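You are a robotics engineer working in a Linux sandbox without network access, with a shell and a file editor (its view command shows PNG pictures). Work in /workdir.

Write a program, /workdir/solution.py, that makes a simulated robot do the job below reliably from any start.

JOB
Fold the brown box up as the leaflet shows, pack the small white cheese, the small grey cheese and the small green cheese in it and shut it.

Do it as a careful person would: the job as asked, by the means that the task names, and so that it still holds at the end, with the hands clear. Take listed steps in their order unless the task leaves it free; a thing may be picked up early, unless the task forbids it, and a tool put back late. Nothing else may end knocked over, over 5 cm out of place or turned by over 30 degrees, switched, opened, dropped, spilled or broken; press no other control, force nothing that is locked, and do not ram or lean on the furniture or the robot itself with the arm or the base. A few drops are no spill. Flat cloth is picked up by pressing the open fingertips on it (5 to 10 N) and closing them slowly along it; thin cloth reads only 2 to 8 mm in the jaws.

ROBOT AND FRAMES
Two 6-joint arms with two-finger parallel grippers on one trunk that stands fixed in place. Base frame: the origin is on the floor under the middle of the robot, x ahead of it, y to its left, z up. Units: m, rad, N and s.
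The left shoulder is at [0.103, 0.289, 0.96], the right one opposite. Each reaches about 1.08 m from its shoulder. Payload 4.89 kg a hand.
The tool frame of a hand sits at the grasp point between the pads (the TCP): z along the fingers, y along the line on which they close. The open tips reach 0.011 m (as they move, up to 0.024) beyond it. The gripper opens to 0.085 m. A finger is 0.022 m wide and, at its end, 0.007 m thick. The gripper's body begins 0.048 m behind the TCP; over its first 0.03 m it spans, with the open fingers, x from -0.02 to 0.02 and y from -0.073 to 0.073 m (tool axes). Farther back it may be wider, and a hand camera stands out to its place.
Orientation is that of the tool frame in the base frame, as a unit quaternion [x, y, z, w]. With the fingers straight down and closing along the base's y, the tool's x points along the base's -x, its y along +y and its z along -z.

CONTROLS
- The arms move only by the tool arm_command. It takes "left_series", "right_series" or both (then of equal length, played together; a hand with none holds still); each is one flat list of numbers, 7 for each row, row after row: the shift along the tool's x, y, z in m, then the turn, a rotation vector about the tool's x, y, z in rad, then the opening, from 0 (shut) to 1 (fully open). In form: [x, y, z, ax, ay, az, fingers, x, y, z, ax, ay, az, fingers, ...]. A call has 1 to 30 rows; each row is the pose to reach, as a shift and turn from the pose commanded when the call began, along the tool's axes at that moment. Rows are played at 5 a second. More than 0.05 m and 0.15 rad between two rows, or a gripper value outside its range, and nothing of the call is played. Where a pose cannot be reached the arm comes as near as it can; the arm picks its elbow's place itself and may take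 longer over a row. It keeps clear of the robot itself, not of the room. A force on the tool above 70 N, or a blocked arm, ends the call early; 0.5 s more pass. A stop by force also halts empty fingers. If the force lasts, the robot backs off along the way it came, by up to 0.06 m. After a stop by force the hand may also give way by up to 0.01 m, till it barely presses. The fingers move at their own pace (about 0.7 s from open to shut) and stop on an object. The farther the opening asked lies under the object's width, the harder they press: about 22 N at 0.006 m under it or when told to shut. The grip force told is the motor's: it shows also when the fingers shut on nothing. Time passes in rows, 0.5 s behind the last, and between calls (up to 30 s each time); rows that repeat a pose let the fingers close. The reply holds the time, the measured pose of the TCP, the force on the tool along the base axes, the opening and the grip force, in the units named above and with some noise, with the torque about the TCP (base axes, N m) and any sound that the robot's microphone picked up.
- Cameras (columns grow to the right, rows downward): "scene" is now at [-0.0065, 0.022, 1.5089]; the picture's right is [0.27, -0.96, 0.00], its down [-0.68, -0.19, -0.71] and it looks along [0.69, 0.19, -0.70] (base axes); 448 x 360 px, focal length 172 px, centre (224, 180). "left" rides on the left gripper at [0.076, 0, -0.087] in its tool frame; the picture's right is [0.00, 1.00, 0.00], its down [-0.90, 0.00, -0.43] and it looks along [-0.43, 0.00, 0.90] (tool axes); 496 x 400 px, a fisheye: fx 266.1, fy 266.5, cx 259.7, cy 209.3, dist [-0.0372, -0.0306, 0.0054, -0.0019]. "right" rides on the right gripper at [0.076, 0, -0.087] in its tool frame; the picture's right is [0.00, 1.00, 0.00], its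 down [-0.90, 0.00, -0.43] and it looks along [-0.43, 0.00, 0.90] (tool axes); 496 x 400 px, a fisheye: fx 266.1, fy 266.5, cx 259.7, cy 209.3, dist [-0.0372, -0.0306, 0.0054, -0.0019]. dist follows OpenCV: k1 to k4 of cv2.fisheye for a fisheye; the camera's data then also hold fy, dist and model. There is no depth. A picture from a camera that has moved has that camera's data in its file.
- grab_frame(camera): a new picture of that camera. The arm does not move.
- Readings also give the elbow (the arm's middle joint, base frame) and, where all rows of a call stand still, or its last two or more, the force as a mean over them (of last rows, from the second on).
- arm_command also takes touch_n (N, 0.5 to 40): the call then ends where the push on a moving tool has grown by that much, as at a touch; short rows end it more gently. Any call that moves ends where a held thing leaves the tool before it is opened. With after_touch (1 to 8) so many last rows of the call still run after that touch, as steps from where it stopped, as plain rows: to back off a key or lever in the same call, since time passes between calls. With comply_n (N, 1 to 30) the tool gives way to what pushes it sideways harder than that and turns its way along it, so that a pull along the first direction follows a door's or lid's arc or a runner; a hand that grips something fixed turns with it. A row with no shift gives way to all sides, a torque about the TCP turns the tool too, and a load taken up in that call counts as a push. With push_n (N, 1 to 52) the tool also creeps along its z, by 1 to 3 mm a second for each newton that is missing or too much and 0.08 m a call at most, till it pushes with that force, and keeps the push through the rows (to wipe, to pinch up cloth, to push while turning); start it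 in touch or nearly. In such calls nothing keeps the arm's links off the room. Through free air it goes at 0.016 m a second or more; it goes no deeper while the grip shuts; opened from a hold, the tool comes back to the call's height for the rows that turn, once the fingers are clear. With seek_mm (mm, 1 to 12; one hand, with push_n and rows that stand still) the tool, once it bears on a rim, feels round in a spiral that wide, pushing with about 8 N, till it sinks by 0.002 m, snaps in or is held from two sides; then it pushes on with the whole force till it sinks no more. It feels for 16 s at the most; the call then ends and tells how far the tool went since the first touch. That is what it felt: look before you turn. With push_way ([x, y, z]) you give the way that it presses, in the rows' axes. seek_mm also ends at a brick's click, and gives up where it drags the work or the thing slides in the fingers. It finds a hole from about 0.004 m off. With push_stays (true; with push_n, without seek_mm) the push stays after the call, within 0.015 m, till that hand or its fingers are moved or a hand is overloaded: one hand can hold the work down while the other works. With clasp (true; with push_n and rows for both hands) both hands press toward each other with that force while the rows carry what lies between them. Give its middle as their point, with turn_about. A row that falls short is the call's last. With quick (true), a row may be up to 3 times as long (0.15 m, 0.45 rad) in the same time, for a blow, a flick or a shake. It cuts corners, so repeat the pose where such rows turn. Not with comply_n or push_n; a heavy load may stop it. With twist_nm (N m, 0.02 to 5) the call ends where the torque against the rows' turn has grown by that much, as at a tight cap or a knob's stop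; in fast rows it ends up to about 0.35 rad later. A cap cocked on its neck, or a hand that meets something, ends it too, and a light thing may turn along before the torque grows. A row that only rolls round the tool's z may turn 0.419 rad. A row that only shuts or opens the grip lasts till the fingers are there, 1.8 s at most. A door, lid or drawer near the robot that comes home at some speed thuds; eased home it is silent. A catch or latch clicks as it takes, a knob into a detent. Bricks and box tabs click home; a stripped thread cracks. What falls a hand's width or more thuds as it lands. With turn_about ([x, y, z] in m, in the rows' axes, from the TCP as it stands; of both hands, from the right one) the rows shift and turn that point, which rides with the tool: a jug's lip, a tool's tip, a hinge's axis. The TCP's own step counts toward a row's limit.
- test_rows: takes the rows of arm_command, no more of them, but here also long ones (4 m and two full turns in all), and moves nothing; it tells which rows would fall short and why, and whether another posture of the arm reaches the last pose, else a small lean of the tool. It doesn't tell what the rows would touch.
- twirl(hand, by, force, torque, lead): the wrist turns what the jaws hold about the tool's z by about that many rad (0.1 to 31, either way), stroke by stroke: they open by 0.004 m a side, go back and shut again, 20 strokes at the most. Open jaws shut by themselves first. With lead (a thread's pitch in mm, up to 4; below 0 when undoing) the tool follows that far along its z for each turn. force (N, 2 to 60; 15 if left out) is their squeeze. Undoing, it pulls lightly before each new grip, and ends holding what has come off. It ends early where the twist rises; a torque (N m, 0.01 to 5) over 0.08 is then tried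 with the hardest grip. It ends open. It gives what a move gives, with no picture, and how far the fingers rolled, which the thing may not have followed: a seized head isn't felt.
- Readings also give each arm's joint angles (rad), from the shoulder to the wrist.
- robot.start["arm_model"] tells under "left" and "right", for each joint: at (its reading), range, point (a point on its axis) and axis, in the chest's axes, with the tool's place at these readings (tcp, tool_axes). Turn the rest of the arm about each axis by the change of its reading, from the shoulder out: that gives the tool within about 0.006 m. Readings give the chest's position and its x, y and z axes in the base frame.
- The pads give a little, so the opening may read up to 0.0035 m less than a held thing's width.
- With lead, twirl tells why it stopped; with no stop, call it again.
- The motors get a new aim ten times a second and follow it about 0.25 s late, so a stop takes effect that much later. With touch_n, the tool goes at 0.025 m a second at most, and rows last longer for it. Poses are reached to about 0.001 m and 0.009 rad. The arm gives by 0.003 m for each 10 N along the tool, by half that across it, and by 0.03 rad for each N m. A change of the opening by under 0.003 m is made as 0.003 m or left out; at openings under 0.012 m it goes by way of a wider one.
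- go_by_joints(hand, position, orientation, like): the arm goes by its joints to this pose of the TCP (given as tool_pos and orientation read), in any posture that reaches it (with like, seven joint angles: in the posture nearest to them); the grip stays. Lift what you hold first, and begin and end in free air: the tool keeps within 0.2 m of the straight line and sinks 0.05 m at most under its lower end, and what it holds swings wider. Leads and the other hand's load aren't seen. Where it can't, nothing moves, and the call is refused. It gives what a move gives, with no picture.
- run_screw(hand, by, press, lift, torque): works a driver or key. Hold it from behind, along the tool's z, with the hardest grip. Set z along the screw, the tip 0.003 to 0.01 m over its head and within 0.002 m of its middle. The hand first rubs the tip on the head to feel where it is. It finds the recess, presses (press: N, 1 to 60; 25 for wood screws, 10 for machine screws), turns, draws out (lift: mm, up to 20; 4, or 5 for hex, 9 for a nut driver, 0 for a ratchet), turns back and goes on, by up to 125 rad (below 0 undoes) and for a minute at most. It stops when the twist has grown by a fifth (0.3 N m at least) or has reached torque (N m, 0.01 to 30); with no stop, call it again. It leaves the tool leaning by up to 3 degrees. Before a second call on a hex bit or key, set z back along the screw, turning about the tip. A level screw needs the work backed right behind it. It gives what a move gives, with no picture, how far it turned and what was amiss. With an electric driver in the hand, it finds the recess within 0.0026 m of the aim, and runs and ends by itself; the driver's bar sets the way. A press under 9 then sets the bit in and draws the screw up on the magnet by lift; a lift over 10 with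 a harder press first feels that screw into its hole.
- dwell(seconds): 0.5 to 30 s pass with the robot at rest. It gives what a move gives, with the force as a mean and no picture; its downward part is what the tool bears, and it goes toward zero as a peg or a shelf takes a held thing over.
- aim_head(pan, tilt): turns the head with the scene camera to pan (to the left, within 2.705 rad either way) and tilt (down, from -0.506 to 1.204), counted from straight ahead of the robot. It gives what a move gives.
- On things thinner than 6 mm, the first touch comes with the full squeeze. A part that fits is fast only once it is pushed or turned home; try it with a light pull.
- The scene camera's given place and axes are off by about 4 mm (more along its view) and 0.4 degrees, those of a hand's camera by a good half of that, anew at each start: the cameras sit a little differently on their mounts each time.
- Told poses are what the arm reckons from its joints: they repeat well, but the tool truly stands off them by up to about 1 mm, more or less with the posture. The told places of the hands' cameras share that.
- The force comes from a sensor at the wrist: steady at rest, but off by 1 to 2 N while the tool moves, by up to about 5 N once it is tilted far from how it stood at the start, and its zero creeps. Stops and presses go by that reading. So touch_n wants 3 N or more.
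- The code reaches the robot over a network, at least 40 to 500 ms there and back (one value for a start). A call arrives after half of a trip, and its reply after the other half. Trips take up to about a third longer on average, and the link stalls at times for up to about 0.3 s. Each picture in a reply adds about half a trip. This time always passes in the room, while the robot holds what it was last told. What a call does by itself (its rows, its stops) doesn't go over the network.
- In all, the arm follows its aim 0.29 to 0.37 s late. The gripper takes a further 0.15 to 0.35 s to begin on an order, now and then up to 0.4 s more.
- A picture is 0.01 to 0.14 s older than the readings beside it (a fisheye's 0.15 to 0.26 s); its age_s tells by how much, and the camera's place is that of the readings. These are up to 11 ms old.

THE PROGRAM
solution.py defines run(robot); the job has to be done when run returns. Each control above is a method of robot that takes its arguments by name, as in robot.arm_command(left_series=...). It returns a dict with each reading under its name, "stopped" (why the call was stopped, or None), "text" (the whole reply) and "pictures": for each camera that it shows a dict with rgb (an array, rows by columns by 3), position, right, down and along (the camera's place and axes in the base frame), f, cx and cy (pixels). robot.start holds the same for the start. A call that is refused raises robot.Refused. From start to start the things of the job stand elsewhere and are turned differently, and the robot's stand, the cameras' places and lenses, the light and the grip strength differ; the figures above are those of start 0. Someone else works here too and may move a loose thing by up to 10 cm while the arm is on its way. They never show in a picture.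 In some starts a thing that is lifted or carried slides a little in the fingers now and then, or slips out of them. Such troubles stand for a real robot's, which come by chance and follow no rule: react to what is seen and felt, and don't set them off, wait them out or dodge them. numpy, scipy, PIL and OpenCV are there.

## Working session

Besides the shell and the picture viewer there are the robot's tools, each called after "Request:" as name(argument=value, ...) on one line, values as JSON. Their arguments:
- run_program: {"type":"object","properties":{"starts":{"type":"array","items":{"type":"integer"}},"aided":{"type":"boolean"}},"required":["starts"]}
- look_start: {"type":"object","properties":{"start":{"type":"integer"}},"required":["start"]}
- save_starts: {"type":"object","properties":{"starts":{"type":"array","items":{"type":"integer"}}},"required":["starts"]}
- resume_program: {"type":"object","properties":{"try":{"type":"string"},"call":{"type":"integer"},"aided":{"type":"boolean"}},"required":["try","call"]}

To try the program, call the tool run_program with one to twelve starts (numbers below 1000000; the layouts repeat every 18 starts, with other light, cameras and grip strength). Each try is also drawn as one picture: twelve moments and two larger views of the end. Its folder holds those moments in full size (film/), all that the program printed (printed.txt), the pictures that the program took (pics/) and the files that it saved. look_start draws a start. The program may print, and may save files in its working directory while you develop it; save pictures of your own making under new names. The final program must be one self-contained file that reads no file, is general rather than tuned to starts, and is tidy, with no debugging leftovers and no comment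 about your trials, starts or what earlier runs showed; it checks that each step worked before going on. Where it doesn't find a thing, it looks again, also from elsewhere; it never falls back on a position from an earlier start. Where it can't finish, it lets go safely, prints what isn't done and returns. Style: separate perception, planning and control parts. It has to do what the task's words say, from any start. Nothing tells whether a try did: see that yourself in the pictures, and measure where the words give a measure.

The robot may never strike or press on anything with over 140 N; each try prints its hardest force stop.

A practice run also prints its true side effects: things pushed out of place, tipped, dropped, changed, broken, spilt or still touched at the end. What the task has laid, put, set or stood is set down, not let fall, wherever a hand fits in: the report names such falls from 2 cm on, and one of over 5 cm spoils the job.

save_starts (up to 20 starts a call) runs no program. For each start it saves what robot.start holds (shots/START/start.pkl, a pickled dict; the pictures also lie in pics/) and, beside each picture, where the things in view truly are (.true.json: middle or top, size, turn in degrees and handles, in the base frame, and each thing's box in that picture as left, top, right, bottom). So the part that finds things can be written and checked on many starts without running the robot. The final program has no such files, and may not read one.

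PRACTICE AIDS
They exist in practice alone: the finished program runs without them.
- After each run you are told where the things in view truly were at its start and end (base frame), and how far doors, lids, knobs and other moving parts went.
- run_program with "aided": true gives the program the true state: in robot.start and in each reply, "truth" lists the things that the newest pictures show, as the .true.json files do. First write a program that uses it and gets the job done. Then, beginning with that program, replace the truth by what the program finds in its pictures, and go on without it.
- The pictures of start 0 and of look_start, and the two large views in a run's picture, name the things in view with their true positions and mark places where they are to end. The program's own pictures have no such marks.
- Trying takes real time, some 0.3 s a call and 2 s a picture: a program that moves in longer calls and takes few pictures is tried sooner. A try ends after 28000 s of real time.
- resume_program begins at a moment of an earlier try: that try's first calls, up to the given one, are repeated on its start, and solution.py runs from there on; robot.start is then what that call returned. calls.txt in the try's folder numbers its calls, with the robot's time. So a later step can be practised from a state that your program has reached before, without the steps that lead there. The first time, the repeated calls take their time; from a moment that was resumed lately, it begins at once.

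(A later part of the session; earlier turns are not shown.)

View /workdir/view/a.png

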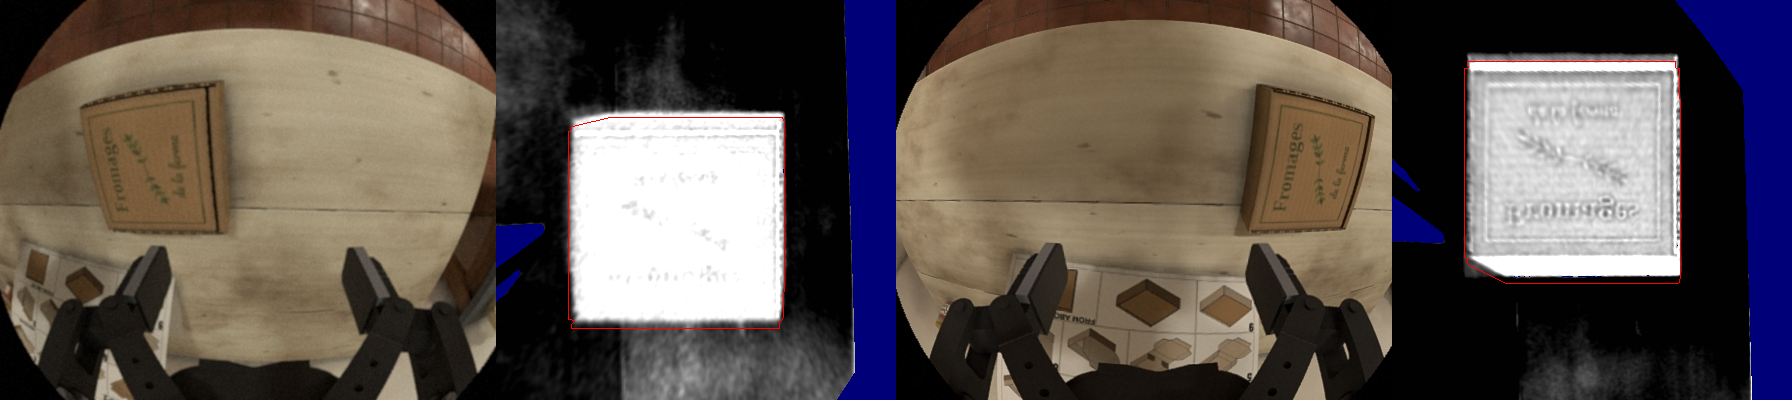

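```bash
cd /workdir && ls && wc -l src/* && cat src/1_geometry.py
```

```text
dev
mk
pics
runs
shots
solution.py
src
start0
tools
view
  165 src/1_geometry.py
  259 src/2_perception.py
  235 src/3_planning.py
  353 src/4_control.py
  257 src/5_job.py
 1269 total
"""Fold a roll-end carton from its flat blank, pack three cheeses in it and shut it.

One hand holds the card down while the other folds. Card springs back, so each crease is bent past its final
angle. The hand cameras find the box anew after every fold and check that the fold has stayed.

Lengths in a Frame are millimetres, in the base frame metres; angles are degrees unless they are headings.
"""
import re

import cv2
import numpy as np
from scipy.optimize import least_squares
from scipy.spatial.transform import Rotation as Rot

# ---------------------------------------------------------------- geometry

TABLE = 0.740
HANDS = ('left', 'right')
ARM_BASES = {'left': np.array([0.06, 0.42]), 'right': np.array([0.06, -0.42])}
PAD_WIDE, PAD_THICK, OPEN = 11.0, 7.0, 85.0
CHEESES = ('white', 'grey', 'green')
CHEESE_RADIUS, CHEESE_TOP = 27.0, 18.5

CARD, SKIN = 3.0, 1.5
SIDE_CREASE, SIDE_EDGE = 86.5, 134.7
FRONT_CREASE, TOP_CREASE, INNER_CREASE, FRONT_END = -81.5, -131.0, -138.0, -187.5
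BACK_CREASE, LID_CREASE, FLAP_CREASE, LID_END = 82.0, 131.0, 283.3, 323.7
WING_CREASE, WING_EDGE = 82.0, 123.4
NEAR, FAR = 1, -1
NAMES = {NEAR: 'near', FAR: 'far'}
TO_ROBOT, TO_LID, TO_FRONT = (1, 0, 0), (0, 1, 0), (0, -1, 0)
UP = np.array([0, 0, 1.0])


class Trouble(Exception):
    """A step did not work."""


def unit(v):
    v = np.asarray(v, float)
    return v / np.linalg.norm(v)


def cos(degrees):
    return np.cos(np.radians(degrees))


def sin(degrees):
    return np.sin(np.radians(degrees))


def ray(degrees):
    return np.stack([cos(degrees), sin(degrees)], -1)


def lean(x=0.0, y=0.0):
    """Direction from the fingertips to a hand that leans so many degrees toward +X and +Y."""
    return unit([sin(x) * cos(y), sin(y) * cos(x), cos(x) * cos(y)])


def tool_axes(z, x):
    z, x = unit(z), np.asarray(x, float)
    x = unit(x - z * (x @ z))
    return np.column_stack([x, np.cross(z, x), z])


def tip_reach(gap):
    """How far the fingertips stand beyond the TCP at this opening."""
    return np.sqrt(57.5 ** 2 - (gap / 2 - 5.7) ** 2) - 33.0


def mesh(reach, pitch):
    """Square grid of (X, Y) round the origin; columns run along X."""
    steps = np.arange(-round(reach / pitch), round(reach / pitch) + 1) * float(pitch)
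    return np.stack(np.meshgrid(steps, steps), -1)


def raised(points, height):
    points = np.asarray(points, float)
    return np.concatenate([points, np.full(points.shape[:-1] + (1,), float(height))], -1)


class Frame:
    """Millimetre frame on the table: Y along the heading (to the lid), X across it (to the robot), Z up."""

    def __init__(self, x, y, heading, mirrored=None):
        self.x, self.y, self.heading = x, y, heading
        self.mirrored = np.sin(heading) > 0 if mirrored is None else mirrored
        self.front, self.rear = HANDS[::-1] if self.mirrored else HANDS
        along = np.array([np.cos(heading), np.sin(heading), 0.0])
        across = np.array([along[1], -along[0], 0.0]) * (-1 if self.mirrored else 1)
        self.axes = np.column_stack([across, along, [0, 0, 1.0]])
        self.origin = np.array([x, y, TABLE])

    def world(self, points):
        return self.origin + np.asarray(points, float) @ self.axes.T * 1e-3

    def local(self, points):
        return (np.asarray(points, float) - self.origin) @ self.axes * 1e3

    def moved(self, X, Y, turn):
        """This frame shifted, and turned from its X toward its Y."""
        x, y, _ = self.world([X, Y, 0])
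        return Frame(x, y, self.heading + np.radians(-turn if self.mirrored else turn), self.mirrored)

    def turn_to(self, other):
        return (other.heading - self.heading + np.pi) % (2 * np.pi) - np.pi

    def pose(self, point, body=(0, 0, 1), camera=TO_ROBOT, gap=0.0, at=(0, 0)):
        """Tool pose (TCP, axes, opening) that puts a spot of the fingertips' plane (at: tool x, y) on a point."""
        axes = tool_axes(-np.asarray(body, float), camera)
        tcp = np.asarray(point, float) - axes @ [at[0], at[1], tip_reach(gap)]
        return self.world(tcp), tool_axes(self.axes @ axes[:, 2], self.axes @ axes[:, 0]), gap


def frame_at(place):
    """Frame at a place on the table with its X straight back toward the robot."""
    return Frame(place[0], place[1], -np.pi / 2)


def blank_panels():
    """Every panel of the flat blank: its parent, a point of its crease, the way out from it, and its outline."""
    def band(*rows):
        return [(s * half, Y) for half, Y in rows for s in (1, -1)]

    panels = {
        'base': (None, (0, 0), (0, 1), band((SIDE_CREASE, FRONT_CREASE), (SIDE_CREASE, BACK_CREASE))),
        'front wall': ('base', (0, FRONT_CREASE), (0, -1), band((86.5, FRONT_CREASE), (86.5, TOP_CREASE))),
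        'wall top': ('front wall', (0, TOP_CREASE), (0, -1), band((84, TOP_CREASE), (84, INNER_CREASE))),
        'inner wall': ('wall top', (0, INNER_CREASE), (0, -1), band((83, INNER_CREASE), (80.5, -185))),
        'back wall': ('base', (0, BACK_CREASE), (0, 1), band((86.5, BACK_CREASE), (86.5, LID_CREASE))),
        'lid': ('back wall', (0, LID_CREASE), (0, 1), band((WING_CREASE, LID_CREASE), (WING_CREASE, FLAP_CREASE))),
        'flap': ('lid', (0, FLAP_CREASE), (0, 1), band((75, FLAP_CREASE), (64, LID_END)))}
    for s, name in NAMES.items():
        def half(*points):
            return [(s * X, Y) for X, Y in points]

        side = f'{name} side'
        panels[side] = ('base', (s * SIDE_CREASE, 0), (s, 0),
                        half((SIDE_CREASE, -79), (SIDE_EDGE, -79), (SIDE_EDGE, 79), (SIDE_CREASE, 79)))
        for end, which, tip in ((-1, 'front', 138), (1, 'back', 133)):
            panels[f'{name} {which} ear'] = (side, (0, end * 79), (0, end), half(
                (88.5, end * 79), (133, end * 79), (133, end * (tip - 18)), (123, end * tip), (88.5, end * tip)))
        panels[f'{name} wing'] = ('lid', (s * WING_CREASE, 0), (s, 0), half(
            (WING_CREASE, 137), (98, 143), (107, 153), (116, 168), (WING_EDGE, 182), (WING_EDGE, 261),
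            (WING_CREASE, 277)))
        panels[f'{name} tab'] = ('inner wall', (0, -185), (0, -1),
                                 half((31, -185), (63, -185), (63, FRONT_END), (31, FRONT_END)))
    return panels


PANELS = blank_panels()


def panel_corners(angles):
    """Corners of both faces of every panel, in the box's frame, with the creases bent by these angles."""
    placed, corners = {None: (np.eye(3), np.zeros(3))}, {}
    for name, (parent, root, out, outline) in PANELS.items():
        turn, shift = placed[parent]
        crease = np.array([*root, SKIN])
        bend = Rot.from_rotvec(np.radians(angles.get(name, 0)) * np.array([out[1], -out[0], 0])).as_matrix()
        placed[name] = turn, shift = turn @ bend, turn @ (crease - bend @ crease) + shift
        corners[name] = np.vstack([raised(outline, 0), raised(outline, CARD)]) @ turn.T + shift
    return corners
```

```bash
cd /workdir && cat src/2_perception.py
```

```text
# ---------------------------------------------------------------- perception

# For each cheese: the mix of log colours in which it stands out, by how much at the least, and the height of
# its outline on the camera's side (the white one's flank is like the table, so only its top shows).
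CHEESE_LOOKS = {'white': ((0, 0.3, 0.7), 0.10, CHEESE_TOP), 'grey': ((-1.5, 0, 1), 0.16, 1),
                'green': ((-1, 2, -1), 0.2, 1)}
MOUNT_SLACK = np.array([2.3e-3] * 3 + [4e-3] * 3)


class View:
    """One picture of a hand camera. mount corrects the camera's told place and axes."""

    def __init__(self, hand, picture, mount, table=None):
        self.hand, self.picture, self.mount, self.table = hand, picture, mount, table
        told = np.column_stack([picture[key] for key in ('right', 'down', 'along')])
        self.axes = Rot.from_matrix(told).as_matrix()
        self.log_rgb = np.log(cv2.GaussianBlur(picture['rgb'].astype(np.float32), (0, 0), 0.7) + 4)

    @property
    def place(self):
        return np.array(self.picture['position']) + self.axes @ self.mount[:3]

    def pixels(self, points):
        seen = (points - self.place) @ self.axes @ Rot.from_rotvec(self.mount[3:]).as_matrix()
        off_axis = np.hypot(seen[..., 0], seen[..., 1]) + 1e-12
        angle = np.arctan2(off_axis, seen[..., 2])
        bent = angle * np.polyval([*self.picture['dist'][::-1], 1], angle ** 2)
        scale = np.where(angle < 1.0, bent, 9) / off_axis
        return seen[..., :2] * scale[..., None] * [self.picture['f'], self.picture['fy']] + [
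            self.picture['cx'], self.picture['cy']]

    def colours(self, points):
        """Log colours at points in space; NaN outside the picture."""
        spots = self.pixels(points).astype(np.float32).reshape(len(points), -1, 2)
        found = cv2.remap(self.log_rgb, spots, None, cv2.INTER_LINEAR, borderValue=(np.nan,) * 3)
        return found.reshape(points.shape)

    def wood(self):
        """Log colour of the bare table top."""
        places = raised(mesh(0.35, 0.01) + self.place[:2], TABLE)
        seen, x = self.colours(places), places[..., 0]
        shown = self.table.holds(places, 15) & np.isfinite(seen[..., 1])
        seen = seen[shown & (x <= max(self.table.front + 0.33, np.percentile(x[shown], 30)))]
        seen = seen[seen[:, 1] > np.percentile(seen[:, 1], 85) - 0.7]
        brown = seen[:, 0] - seen[:, 2]
        return np.median(seen[brown < np.percentile(brown, 15) + 0.14], axis=0)

    def cardness(self, places):
        """What hides places on the table: 1 for card, -1 for nothing, NaN where that cannot be told."""
        colours = self.colours(places) - self.wood()
        brown = colours[..., 0] - colours[..., 2]
        hand = (colours[..., 1] < -0.85) & (brown < 0.2)
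        return np.where(self.table.holds(places, 4) & ~hand, np.clip(brown / 0.16 - 1, -1, 1), np.nan)


class Table:
    """The table top's front, left and right edges, found where the dark floor ends."""

    def __init__(self, views):
        across = np.arange(-0.15, 0.15, 0.005)
        self.front = max(self.edge(view, [(x, view.place[1]) for x in np.arange(0.8, 0.45, -0.002)], across, (0, 1))
                         for view in views)
        self.left, self.right = (
            self.edge(view, [(self.front + 0.09, y) for y in view.place[1] + way * np.arange(0, 0.45, 0.002)],
                      across / 3, (1, 0)) for view, way in zip(views, (1, -1)))

    @staticmethod
    def edge(view, line, offsets, sideways):
        """The coordinate along a line at which the picture turns dark, or the last one seen if it does not."""
        line = np.array(line)
        strip = view.colours(raised(line[:, None] + offsets[:, None] * sideways, TABLE))[..., 1]
        seen = np.isfinite(strip).mean(axis=1) > 0.6
        line, bright = line[seen], np.nanpercentile(strip[seen], 60, axis=1)
        drops = [bright[k - 12:k].mean() - bright[k:k + 12].mean() for k in range(12, len(bright) - 11)]
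        best = np.argmax(drops)
        return line[best + 12 if drops[best] > 0.5 else -1] @ sideways[::-1]

    def holds(self, places, margin):
        x, y, margin = places[..., 0], places[..., 1], margin * 1e-3
        return (x > self.front + margin) & (y < self.left - margin) & (y > self.right + margin)


def cast(view, box, points):
    """Where points (in the box's frame) appear on the table as the camera sees them."""
    eye = box.local(view.place)
    return eye[:2] + (points[..., :2] - eye[:2]) * eye[2] / np.maximum(eye[2] - points[..., 2:], 20)


def silhouette(view, box, corners, reach, pitch):
    """The cells of mesh(reach, pitch) that the box hides."""
    half = round(reach / pitch)
    mask = np.zeros((2 * half + 1,) * 2, np.uint8)
    for points in corners.values():
        cells = np.round((cast(view, box, points) / pitch + half) * 16).astype(np.int32)
        cv2.fillConvexPoly(mask, cv2.convexHull(cells), 1, shift=4)
    return mask.astype(np.float32)


def search_box(views, guess, angles, reach, swing):
    """The pose round a guess at which the box's silhouette covers the most card."""
    size, pitch, best = 372, 4, (-np.inf, guess)
    maps = [np.nan_to_num(view.cardness(guess.world(raised(mesh(size + reach, pitch), 0)))).astype(np.float32)
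            for view in views]
    corners = panel_corners(angles)
    for turn in np.arange(-swing, swing + 1, 2.0):
        spin = Rot.from_euler('z', turn, degrees=True).as_matrix()
        turned = {name: points @ spin.T for name, points in corners.items()}
        scores = sum(cv2.matchTemplate(card, silhouette(view, guess, turned, size, pitch), cv2.TM_CCORR)
                     for view, card in zip(views, maps))
        if scores.max() > best[0]:
            best = scores.max(), guess.moved(*mesh(reach, pitch).reshape(-1, 2)[scores.argmax()], turn)
    return best[1]


def outline(view, box, corners, panels):
    """Points of some panels that lie on the box's silhouette, and the silhouette's outward normals there."""
    hulls = {name: points[cv2.convexHull(cast(view, box, points).astype(np.float32), returnPoints=False)[:, 0]]
             for name, points in corners.items()}
    points, normals = [], []
    for name in panels:
        for a, b in zip(hulls[name], np.roll(hulls[name], -1, axis=0)):
            run = cast(view, box, b) - cast(view, box, a)
            length = np.linalg.norm(run)
            for along in np.arange(3, length - 2, 4.0):
                points.append(a + (b - a) * along / length)
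                normals.append([run[1] / length, -run[0] / length])
    points, normals = np.array(points), np.array(normals)
    probes = cast(view, box, points) + np.array([0.7, 3, 7])[:, None, None] * normals
    free = np.ones(len(points), bool)
    for hull in hulls.values():
        hull = cast(view, box, hull)
        runs, offsets = np.roll(hull, -1, axis=0) - hull, probes[..., None, :] - hull
        free &= ~(runs[:, 0] * offsets[..., 1] > runs[:, 1] * offsets[..., 0]).all(axis=-1).any(axis=0)
    return points[free], normals[free]


def edge_marks(view, box, corners, panels, span):
    """Outline points paired with the card edges seen near them: point, pixel, and mm outward per pixel."""
    points, normals = outline(view, box, corners, panels)
    feet, offsets = cast(view, box, points), np.arange(-span - 3, span + 3.1, 0.5)
    card = view.cardness(box.world(raised(feet[:, None] + offsets[:, None] * normals[:, None], 0)))
    windows = np.lib.stride_tricks.sliding_window_view(card, 13, axis=1)
    steps = windows[..., :6].mean(axis=-1) - windows[..., 7:].mean(axis=-1)
    visible = np.isfinite(steps[:, steps.shape[1] // 2])
    steps = np.nan_to_num(steps)
    peaks = steps.argmax(axis=1)
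    weights = np.maximum(steps - 0.7 * steps.max(axis=1, keepdims=True), 0) + 1e-9
    weights *= abs(np.arange(steps.shape[1]) - peaks[:, None]) <= 6
    edges = feet + (weights @ offsets[6:-6] / weights.sum(axis=1))[:, None] * normals
    found = visible & (steps.max(axis=1) > 0.6)
    pixel, outward, onward = (view.pixels(box.world(raised(edges + shift, 0)))[found]
                              for shift in (0, normals, normals[:, ::-1] * [1, -1]))
    scale = np.linalg.inv(np.stack([outward - pixel, onward - pixel], -1))[:, 0]
    return (points[found], pixel, scale), visible.sum()


def fit_box(views, box, angles, panels, calibrate=False):
    """Refine the box's pose on the edges of the given panels. None if too few of them are where they belong.

    With calibrate the cameras' mounts are fitted too, which takes views from differently turned hands.
    """
    corners = panel_corners(angles)
    mounts = list({view.hand: view.mount for view in views}.values()) if calibrate else []
    for span in (12, 6, 3):
        marks, visible = zip(*(edge_marks(view, box, corners, panels, span) for view in views))

        def misses(values):
            for mount, slack in zip(mounts, values[3:].reshape(-1, 6)):
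                mount[:] = slack * MOUNT_SLACK
            pose = box.moved(*values[:3])
            return np.concatenate([((view.pixels(pose.world(points)) - pixel) * scale).sum(axis=1)
                                   for view, (points, pixel, scale) in zip(views, marks)])

        def costs(values):
            miss = misses(values)
            return np.concatenate([miss / np.sqrt(1 + (miss / (span / 3)) ** 2), values[:3] * 0.05, values[3:] * 2])

        values = least_squares(costs, np.concatenate([np.zeros(3), *(m / MOUNT_SLACK for m in mounts)])).x
        agreed = (abs(misses(values)) < 2.5).sum()
        box = box.moved(*values[:3])
    return box if agreed > max(40, 0.5 * sum(visible)) else None


def likeliest(views, box, angles, states):
    """The first of the states (angles of some creases) whose silhouette covers about the most card."""
    reach, pitch = 372, 2
    maps = [np.nan_to_num(view.cardness(box.world(raised(mesh(reach, pitch), 0)))) for view in views]

    def covered(state):
        corners = panel_corners({**angles, **state})
        return sum((card * silhouette(view, box, corners, reach, pitch)).sum() for view, card in zip(views, maps))

    scores = np.array([covered(state) for state in states])
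    return states[np.argmax(scores > scores.max() - 15)]


def rim_scores(view, kind, centres):
    """How clearly a cheese's outline shows round each of the centres: about 1 for a cheese, 0 for none."""
    channel, least, near_rim = CHEESE_LOOKS[kind]
    ways = ray(np.arange(0, 360, 18.0)) * 1e-3
    facing = (view.place[:2] - centres) @ ways.T > 0
    heights = TABLE + np.where(facing, near_rim, CHEESE_TOP)[..., None] * 1e-3
    inner, outer = (view.colours(np.concatenate([centres[:, None] + radius * ways, heights], -1)) @ channel
                    for radius in (CHEESE_RADIUS - 3, CHEESE_RADIUS + 3))
    return np.nan_to_num(np.tanh((inner - outer) / least), nan=-0.3).mean(axis=1)


def looks_like(view, kind, centre):
    patch = view.colours(raised(centre + mesh(0.014, 0.002), TABLE + CHEESE_TOP * 1e-3)).reshape(-1, 3) - view.wood()
    red, green, blue = patch.mean(axis=0)
    greenness = 2 * green - red - blue
    if not patch[:, 1].std() < 0.2:
        return False
    if kind == 'green':
        return greenness > 0.18 and green > -0.9
    if kind == 'grey':
        return greenness < 0.15 and -0.3 < red - blue < 0.03 and -0.95 < green < -0.13
    return greenness < 0.18 and -0.22 < red - blue < 0.13 and green > -0.25


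def sightings(view, kind, centres):
    """Score and place of every spot among the centres that looks like this cheese."""
    centres = centres[np.linalg.norm(centres - view.place[:2], axis=1) < 0.55]
    scores = np.zeros(len(centres))
    for first in range(0, len(centres), 10000):
        scores[first:first + 10000] = rim_scores(view, kind, centres[first:first + 10000])
    while (scores > 0.4).any():
        rough = centres[scores.argmax()]
        scores[np.linalg.norm(centres - rough, axis=1) < 0.03] = 0
        close = (rough + mesh(6, 0.5) * 1e-3).reshape(-1, 2)
        fine = rim_scores(view, kind, close)
        centre = np.average(close, axis=0, weights=np.maximum(fine - fine.max() + 0.08, 0))
        if fine.max() > 0.6 and looks_like(view, kind, centre):
            yield fine.max(), centre


def find_cheese(views, kind, near, reach, taken):
    """Where a cheese lies within reach (mm) of a place, other than at the places taken; None if nowhere."""
    table, centres = views[0].table, (near + mesh(reach, 4) * 1e-3).reshape(-1, 2)
    centres = centres[table.holds(centres, 0) & (centres[:, 0] < table.front + 0.55)]
    found = [(score - 0.5 * np.linalg.norm(place - view.place[:2]), place)
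             for view in views for score, place in sightings(view, kind, centres)
             if all(np.linalg.norm(place - other) > 0.03 for other in taken)]
    return max(found, key=lambda sighting: sighting[0])[1] if found else None


def covered_places(views):
    """The places on the table, 10 mm apart, that none of the pictures shows as bare wood."""
    table = views[0].table
    places = raised(mesh(0.8, 0.01) + (table.front, 0), TABLE)
    bare = np.zeros(places.shape[:2], bool)
    for view in views:
        red, green, blue = np.moveaxis(view.colours(places) - view.wood(), -1, 0)
        bare |= (abs(green + 0.1) < 0.4) & (abs(red - blue) < 0.13) & (abs(2 * green - red - blue) < 0.13)
    covered = cv2.morphologyEx((~bare).astype(np.uint8), cv2.MORPH_OPEN, np.ones((3, 3))) > 0
    return places[covered & table.holds(places, 20)][:, :2]
```

```bash
cd /workdir && cat src/3_planning.py
```

```text
# ---------------------------------------------------------------- planning

EASY_REACH, FAIR_REACH, FULL_REACH = 0.945, 1.04, 1.06
TILTS = (EASY_REACH, 0.98, 1.003, 1.022, 1.036, 1.048, FULL_REACH), (12, 20, 25, 30, 34, 38, 42)
SLIDING_AREA, FOLDING_AREA = ((-145, -225), (145, 360)), ((-175, -225), (175, 470))
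BOX_SPOTS = (((-38, -10), TO_ROBOT), ((38, -10), TO_ROBOT), ((0, 42), TO_FRONT), ((0, -38), TO_FRONT),
             ((-48, 14), TO_ROBOT), ((48, 14), TO_ROBOT), ((-48, -12), TO_ROBOT), ((48, -12), TO_ROBOT),
             ((-20, 45), TO_FRONT), ((20, 45), TO_FRONT), ((0, 0), TO_ROBOT))


def reach(hand, places):
    return np.linalg.norm(np.asarray(places)[..., :2] - ARM_BASES[hand], axis=-1)


def work_place(box, table):
    """Where the blank is folded: square to the robot, where both hands reach all of it."""
    x = np.clip(table.front + 0.16, 0.72, 0.75)
    if box.mirrored:
        return Frame(x, min(0.10, table.left - 0.35), np.pi / 2)
    return Frame(x, max(-0.10, table.right + 0.35), -np.pi / 2)


def slide(box, goal):
    """The frames, some 15 mm apart, that the blank passes on its way to the goal."""
    turn = box.turn_to(goal)
    count = int(np.ceil((np.linalg.norm(goal.origin - box.origin) + 0.33 * abs(turn)) / 0.015)) + 1
    return [Frame(*(box.origin + (goal.origin - box.origin) * t)[:2], box.heading + turn * t, box.mirrored)
            for t in np.linspace(0, 1, count + 1)]


def room(places, frames, area):
    """How far (mm) places on the table lie outside an area of each of the frames."""
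    spots = np.array([frame.local(raised(places, TABLE))[..., :2] for frame in frames])
    return np.linalg.norm(spots - np.clip(spots, *area), axis=-1).min(axis=0)


def out_of_way(places, box, goal, margin):
    return np.minimum(room(places, slide(box, goal), SLIDING_AREA),
                      room(places, [goal], FOLDING_AREA)) > CHEESE_RADIUS + margin


def apart(places, others, distance):
    """Which of the places lie farther than a distance from all the others."""
    others = np.reshape(list(others), (-1, 2))
    return (np.linalg.norm(places[:, None] - others, axis=-1) > distance).all(axis=1)


def next_shift(cheeses, box, goal, table, clutter):
    """A cheese that is in the way or hard to reach, the hand to shift it and where to; None if all lie well."""
    for kind in sorted(cheeses, key=lambda kind: reach(box.front, cheeses[kind])):
        place = cheeses[kind]
        if out_of_way(place, box, goal, 0) and reach(box.front, place) < EASY_REACH:
            continue
        hand = box.front if reach(box.front, place) < FAIR_REACH else min(HANDS, key=lambda hand: reach(hand, place))
        if reach(hand, place) > FULL_REACH:
            raise Trouble(f'the {kind} cheese is out of reach')
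        spots = (mesh(0.8, 0.01) + (table.front, 0)).reshape(-1, 2)
        spots = spots[table.holds(spots, 50) & (spots[:, 0] < table.front + 0.3) & (room(spots, [box], SLIDING_AREA) > 35)
                      & (np.maximum(reach(hand, spots), reach(box.front, spots)) < FAIR_REACH - 0.02)]
        spots = spots[apart(spots, (cheeses[other] for other in cheeses if other != kind), 0.095)
                      & apart(spots, clutter, 0.08)]
        if not len(spots):
            raise Trouble(f'there is no free place for the {kind} cheese')
        good = out_of_way(spots, box, goal, 15) & (reach(box.front, spots) < EASY_REACH - 0.02)
        return kind, hand, spots[np.argmin(np.linalg.norm(spots - place, axis=1) + 2 * ~good)]
    return None


def fingers_fit(place, camera, others):
    """Whether open fingers fit round a cheese, clear of the others, with the camera on this side."""
    fingers = place + np.outer((-0.04, 0.04), (-camera[1], camera[0]))
    return apart(fingers, others, (CHEESE_RADIUS + 9) * 1e-3).all()


def grip_side(hand, place, others):
    """The side that the hand leans to at a cheese on the table: toward its arm, or as near to that as fits."""
    home = np.degrees(np.arctan2(*(ARM_BASES[hand] - place)[::-1]))
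    sides = ray(home + np.array([0, 20, -20, 40, -40, 60, -60]))
    return next((side for side in sides if fingers_fit(place, side, others)), sides[0])


def grip_tilt(hand, *places):
    """How far a hand has to tilt toward its arm to reach all these places."""
    return np.interp(reach(hand, places).max(), *TILTS)


def cheese_pose(place, side, tilt, up, gap):
    """Jaws round a cheese, tilted to their camera's side; shut on it, their lowest corner is so far up."""
    frame = frame_at(place)
    side = np.array([*side, 0]) @ frame.axes
    tcp, axes, _ = frame.pose(UP * up + sin(tilt) * (PAD_WIDE * UP - 6 * side), side * sin(tilt) + UP * cos(tilt),
                              side, 2 * CHEESE_RADIUS - 2)
    return tcp, axes, gap


def box_spot(box, packed):
    """A free spot in the box and the side for the hand's camera there."""
    for spot, camera in BOX_SPOTS:
        place, side = box.world((*spot, 0))[:2], (box.axes @ camera)[:2]
        if fingers_fit(place, side, packed) and apart(place[None], packed, 0.057):
            return place, side
    raise Trouble('there is no room left in the box')


def in_box(place, box):
    return room(place, [box], ((-64, -56), (64, 60))) == 0


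def lookout(hand, frame, point, camera=TO_ROBOT, tilt=6):
    """A pose from which the hand's camera looks down, drawn back toward its arm if that is needed."""
    tcp, axes, gap = frame.pose(point, np.array(camera) * sin(tilt) + UP * cos(tilt), camera, OPEN)
    tcp[:2] += (ARM_BASES[hand] - tcp[:2]) * max(0, 1 - 0.84 / reach(hand, tcp))
    return tcp, axes, gap


def survey_poses(x, y):
    return {hand: lookout(hand, frame_at((x, way * y)), (0, 0, 240), tilt=12) for hand, way in zip(HANDS, (1, -1))}


def parking_pose(hand):
    return lookout(hand, frame_at(ARM_BASES[hand] + (0.45, 0)), (0, 0, 240))


def inspection_poses(box, camera=TO_ROBOT):
    shift = 20 * np.array(camera) + (0, 0, 215)
    return {box.front: lookout(box.front, box, shift + (0, -120, 0), camera),
            box.rear: lookout(box.rear, box, shift + (0, 200, 0), camera)}


def clasp_pose(box, hand, out, up):
    """Open jaws set across one end of the flat blank, so far out from its edge."""
    end, edge = (-1, FRONT_END) if hand == box.front else (1, LID_END)
    return box.pose((0, edge + end * out, up), lean(0, 4 * end), (0, -end, 0), OPEN, at=(PAD_WIDE, 0))


class Hinge:
    """A crease seen from its end: 'out' runs along the flat panel to its free edge, 'up' from the table."""

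    def __init__(self, box, root, out, length, camera=TO_ROBOT):
        self.box, self.root, self.out = box, np.array(root, float), np.array(out, float)
        self.length, self.camera = length, camera
        self.leading = -self.out @ tool_axes(-UP, camera)[:, :2] * [PAD_WIDE, PAD_THICK]

    def pose(self, out, up, tilt=0.0):
        """Shut fingers with their leading lower edge at (out, up), the hand tilted outward."""
        return self.box.pose(self.root + self.out * out + UP * up, self.out * sin(tilt) + UP * cos(tilt),
                             self.camera, at=self.leading)

    def spot(self, tip):
        """(out, up) of the leading lower edge of upright shut fingers with their tips at this point."""
        offset = self.box.local(tip) - self.root
        return offset @ self.out - abs(self.leading).sum(), offset[2]

    def shifted(self, out, up):
        return Hinge(self.box, self.root + self.out * out + UP * up, self.out, self.length, self.camera)


def pad_spot(length, angle, tilt, lever, squeeze, lap):
    """(out, up) of a tilted pad's lower edge that carries a panel first by its edge, then by its face."""
    under, flush = np.array([0, SKIN]) + SKIN * ray(angle - 90), 90 - tilt
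    if angle < flush:
        return under + (length - squeeze) * ray(angle) - lap * ray(flush)
    return under + np.interp(angle, [flush, flush + 35], [length - lap, lever]) * ray(angle) - squeeze * ray(angle - 90)


def panel_pose(hinge, angle, lever, full_tilt):
    """Shut fingers that have swung a panel up to this angle."""
    tilt = np.interp(angle, [30, 140], [0, full_tilt])
    out, up = pad_spot(hinge.length, angle, tilt, lever, np.interp(angle, [0, 25, 45, 65], [7, 6, 3, 1.5]),
                       np.interp(angle, [45, 75], [4, 8]))
    return hinge.pose(out, max(up, 0), tilt)


def ear_pose(box, side, end, upright, angle, clear=0, lift=0):
    """Shut fingers behind an ear at this angle, on a side that stands at the angle upright."""
    up, inward = np.array([side * cos(upright), 0, sin(upright)]), np.array([-side * sin(upright), 0, cos(upright)])
    out = np.array([0, end, 0])
    behind = sin(angle) * out - cos(angle) * inward
    stand = SKIN + abs(behind[:2]) @ [PAD_WIDE, PAD_THICK] + clear
    X, Y, Z = (side * SIDE_CREASE, end * 79, SKIN) + 10 * up + 37 * (cos(angle) * out + sin(angle) * inward) + stand * behind
    return box.pose((X, Y, max(Z, 12) + lift), lean(0, 5 * end))


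def inner_wall_pose(hinge, angle, lever, down=0):
    """Shut fingers behind the inner wall; the narrow wall top next to it gives a little too."""
    out, up = (-3.5, SKIN) + 7 * ray(14) + lever * ray(angle) + SKIN * ray(angle - 90)
    return hinge.pose(out, up - down)


def wall_jaws(hinge, X, out, up, tilt, gap=OPEN, aside=0):
    """Jaws across the front wall: the outer pad's lower edge at (out, up), the hand tilted outward and aside."""
    return hinge.box.pose(hinge.root + hinge.out * out + (X, 0, up), lean(aside, -tilt), TO_ROBOT, gap, at=(0, gap / 2))


def front_wall_pose(hinge, X, angle):
    """Open jaws whose outer finger has swung the front wall up to this angle."""
    tilt = np.interp(angle, [30, 90], [8, 25])
    spot = pad_spot(58, angle, tilt, 46, np.interp(angle, [25, 45, 65, 90], [6, 3, 1.5, 0]),
                    np.interp(angle, [45, 70], [3, 8]))
    return wall_jaws(hinge, X, *spot, tilt)


def on_lid(angle, along):
    """(Y, Z) on the outside of the lid, which points at this angle from the top of the upright back wall."""
    return (BACK_CREASE, 51) + along * ray(angle) + SKIN * ray(angle - 90)


def rear_jaws(box, spot, tilt, back=PAD_THICK):
    """Open jaws in line with the lid's swing, the tip of the leading finger at a spot (Y, Z)."""
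    return box.pose((0, *spot), lean(0, tilt), TO_ROBOT, OPEN, at=(0, OPEN / 2 + back))


def lid_pusher(box, angle):
    """The rear jaws behind the open lid, which has swung to this angle about the back wall's foot."""
    return rear_jaws(box, (BACK_CREASE, 0) + 174 * ray(angle), np.interp(angle, [50, 90], [45, 35]))


def lid_straddle(box, angle, slack=1):
    """The rear jaws astride the back corner: one finger presses the lid, the other backs the wall."""
    tilt = np.interp(angle, [150, 180], [35, 22])
    Y = BACK_CREASE + SKIN + slack - OPEN * cos(tilt)
    return rear_jaws(box, on_lid(angle, (BACK_CREASE - Y + SKIN * sin(angle)) / -cos(angle)), tilt, 0)


def front_jaws(box, Y, Z, tilt=33):
    """Open jaws side by side across the box, their leading lower edge at (Y, Z)."""
    return box.pose((0, Y, Z), lean(0, -tilt), TO_FRONT, OPEN, at=(-PAD_WIDE, 0))


def flap_guide(box, lid, flap, tilt, press):
    """The front jaws on the outside of the flap, with the lid and the flap at these angles."""
    spot = (BACK_CREASE, 51) + 152 * ray(lid) + 24 * ray(lid + flap) + (SKIN - press) * ray(lid + flap - 90)
    return front_jaws(box, *spot, tilt)
```

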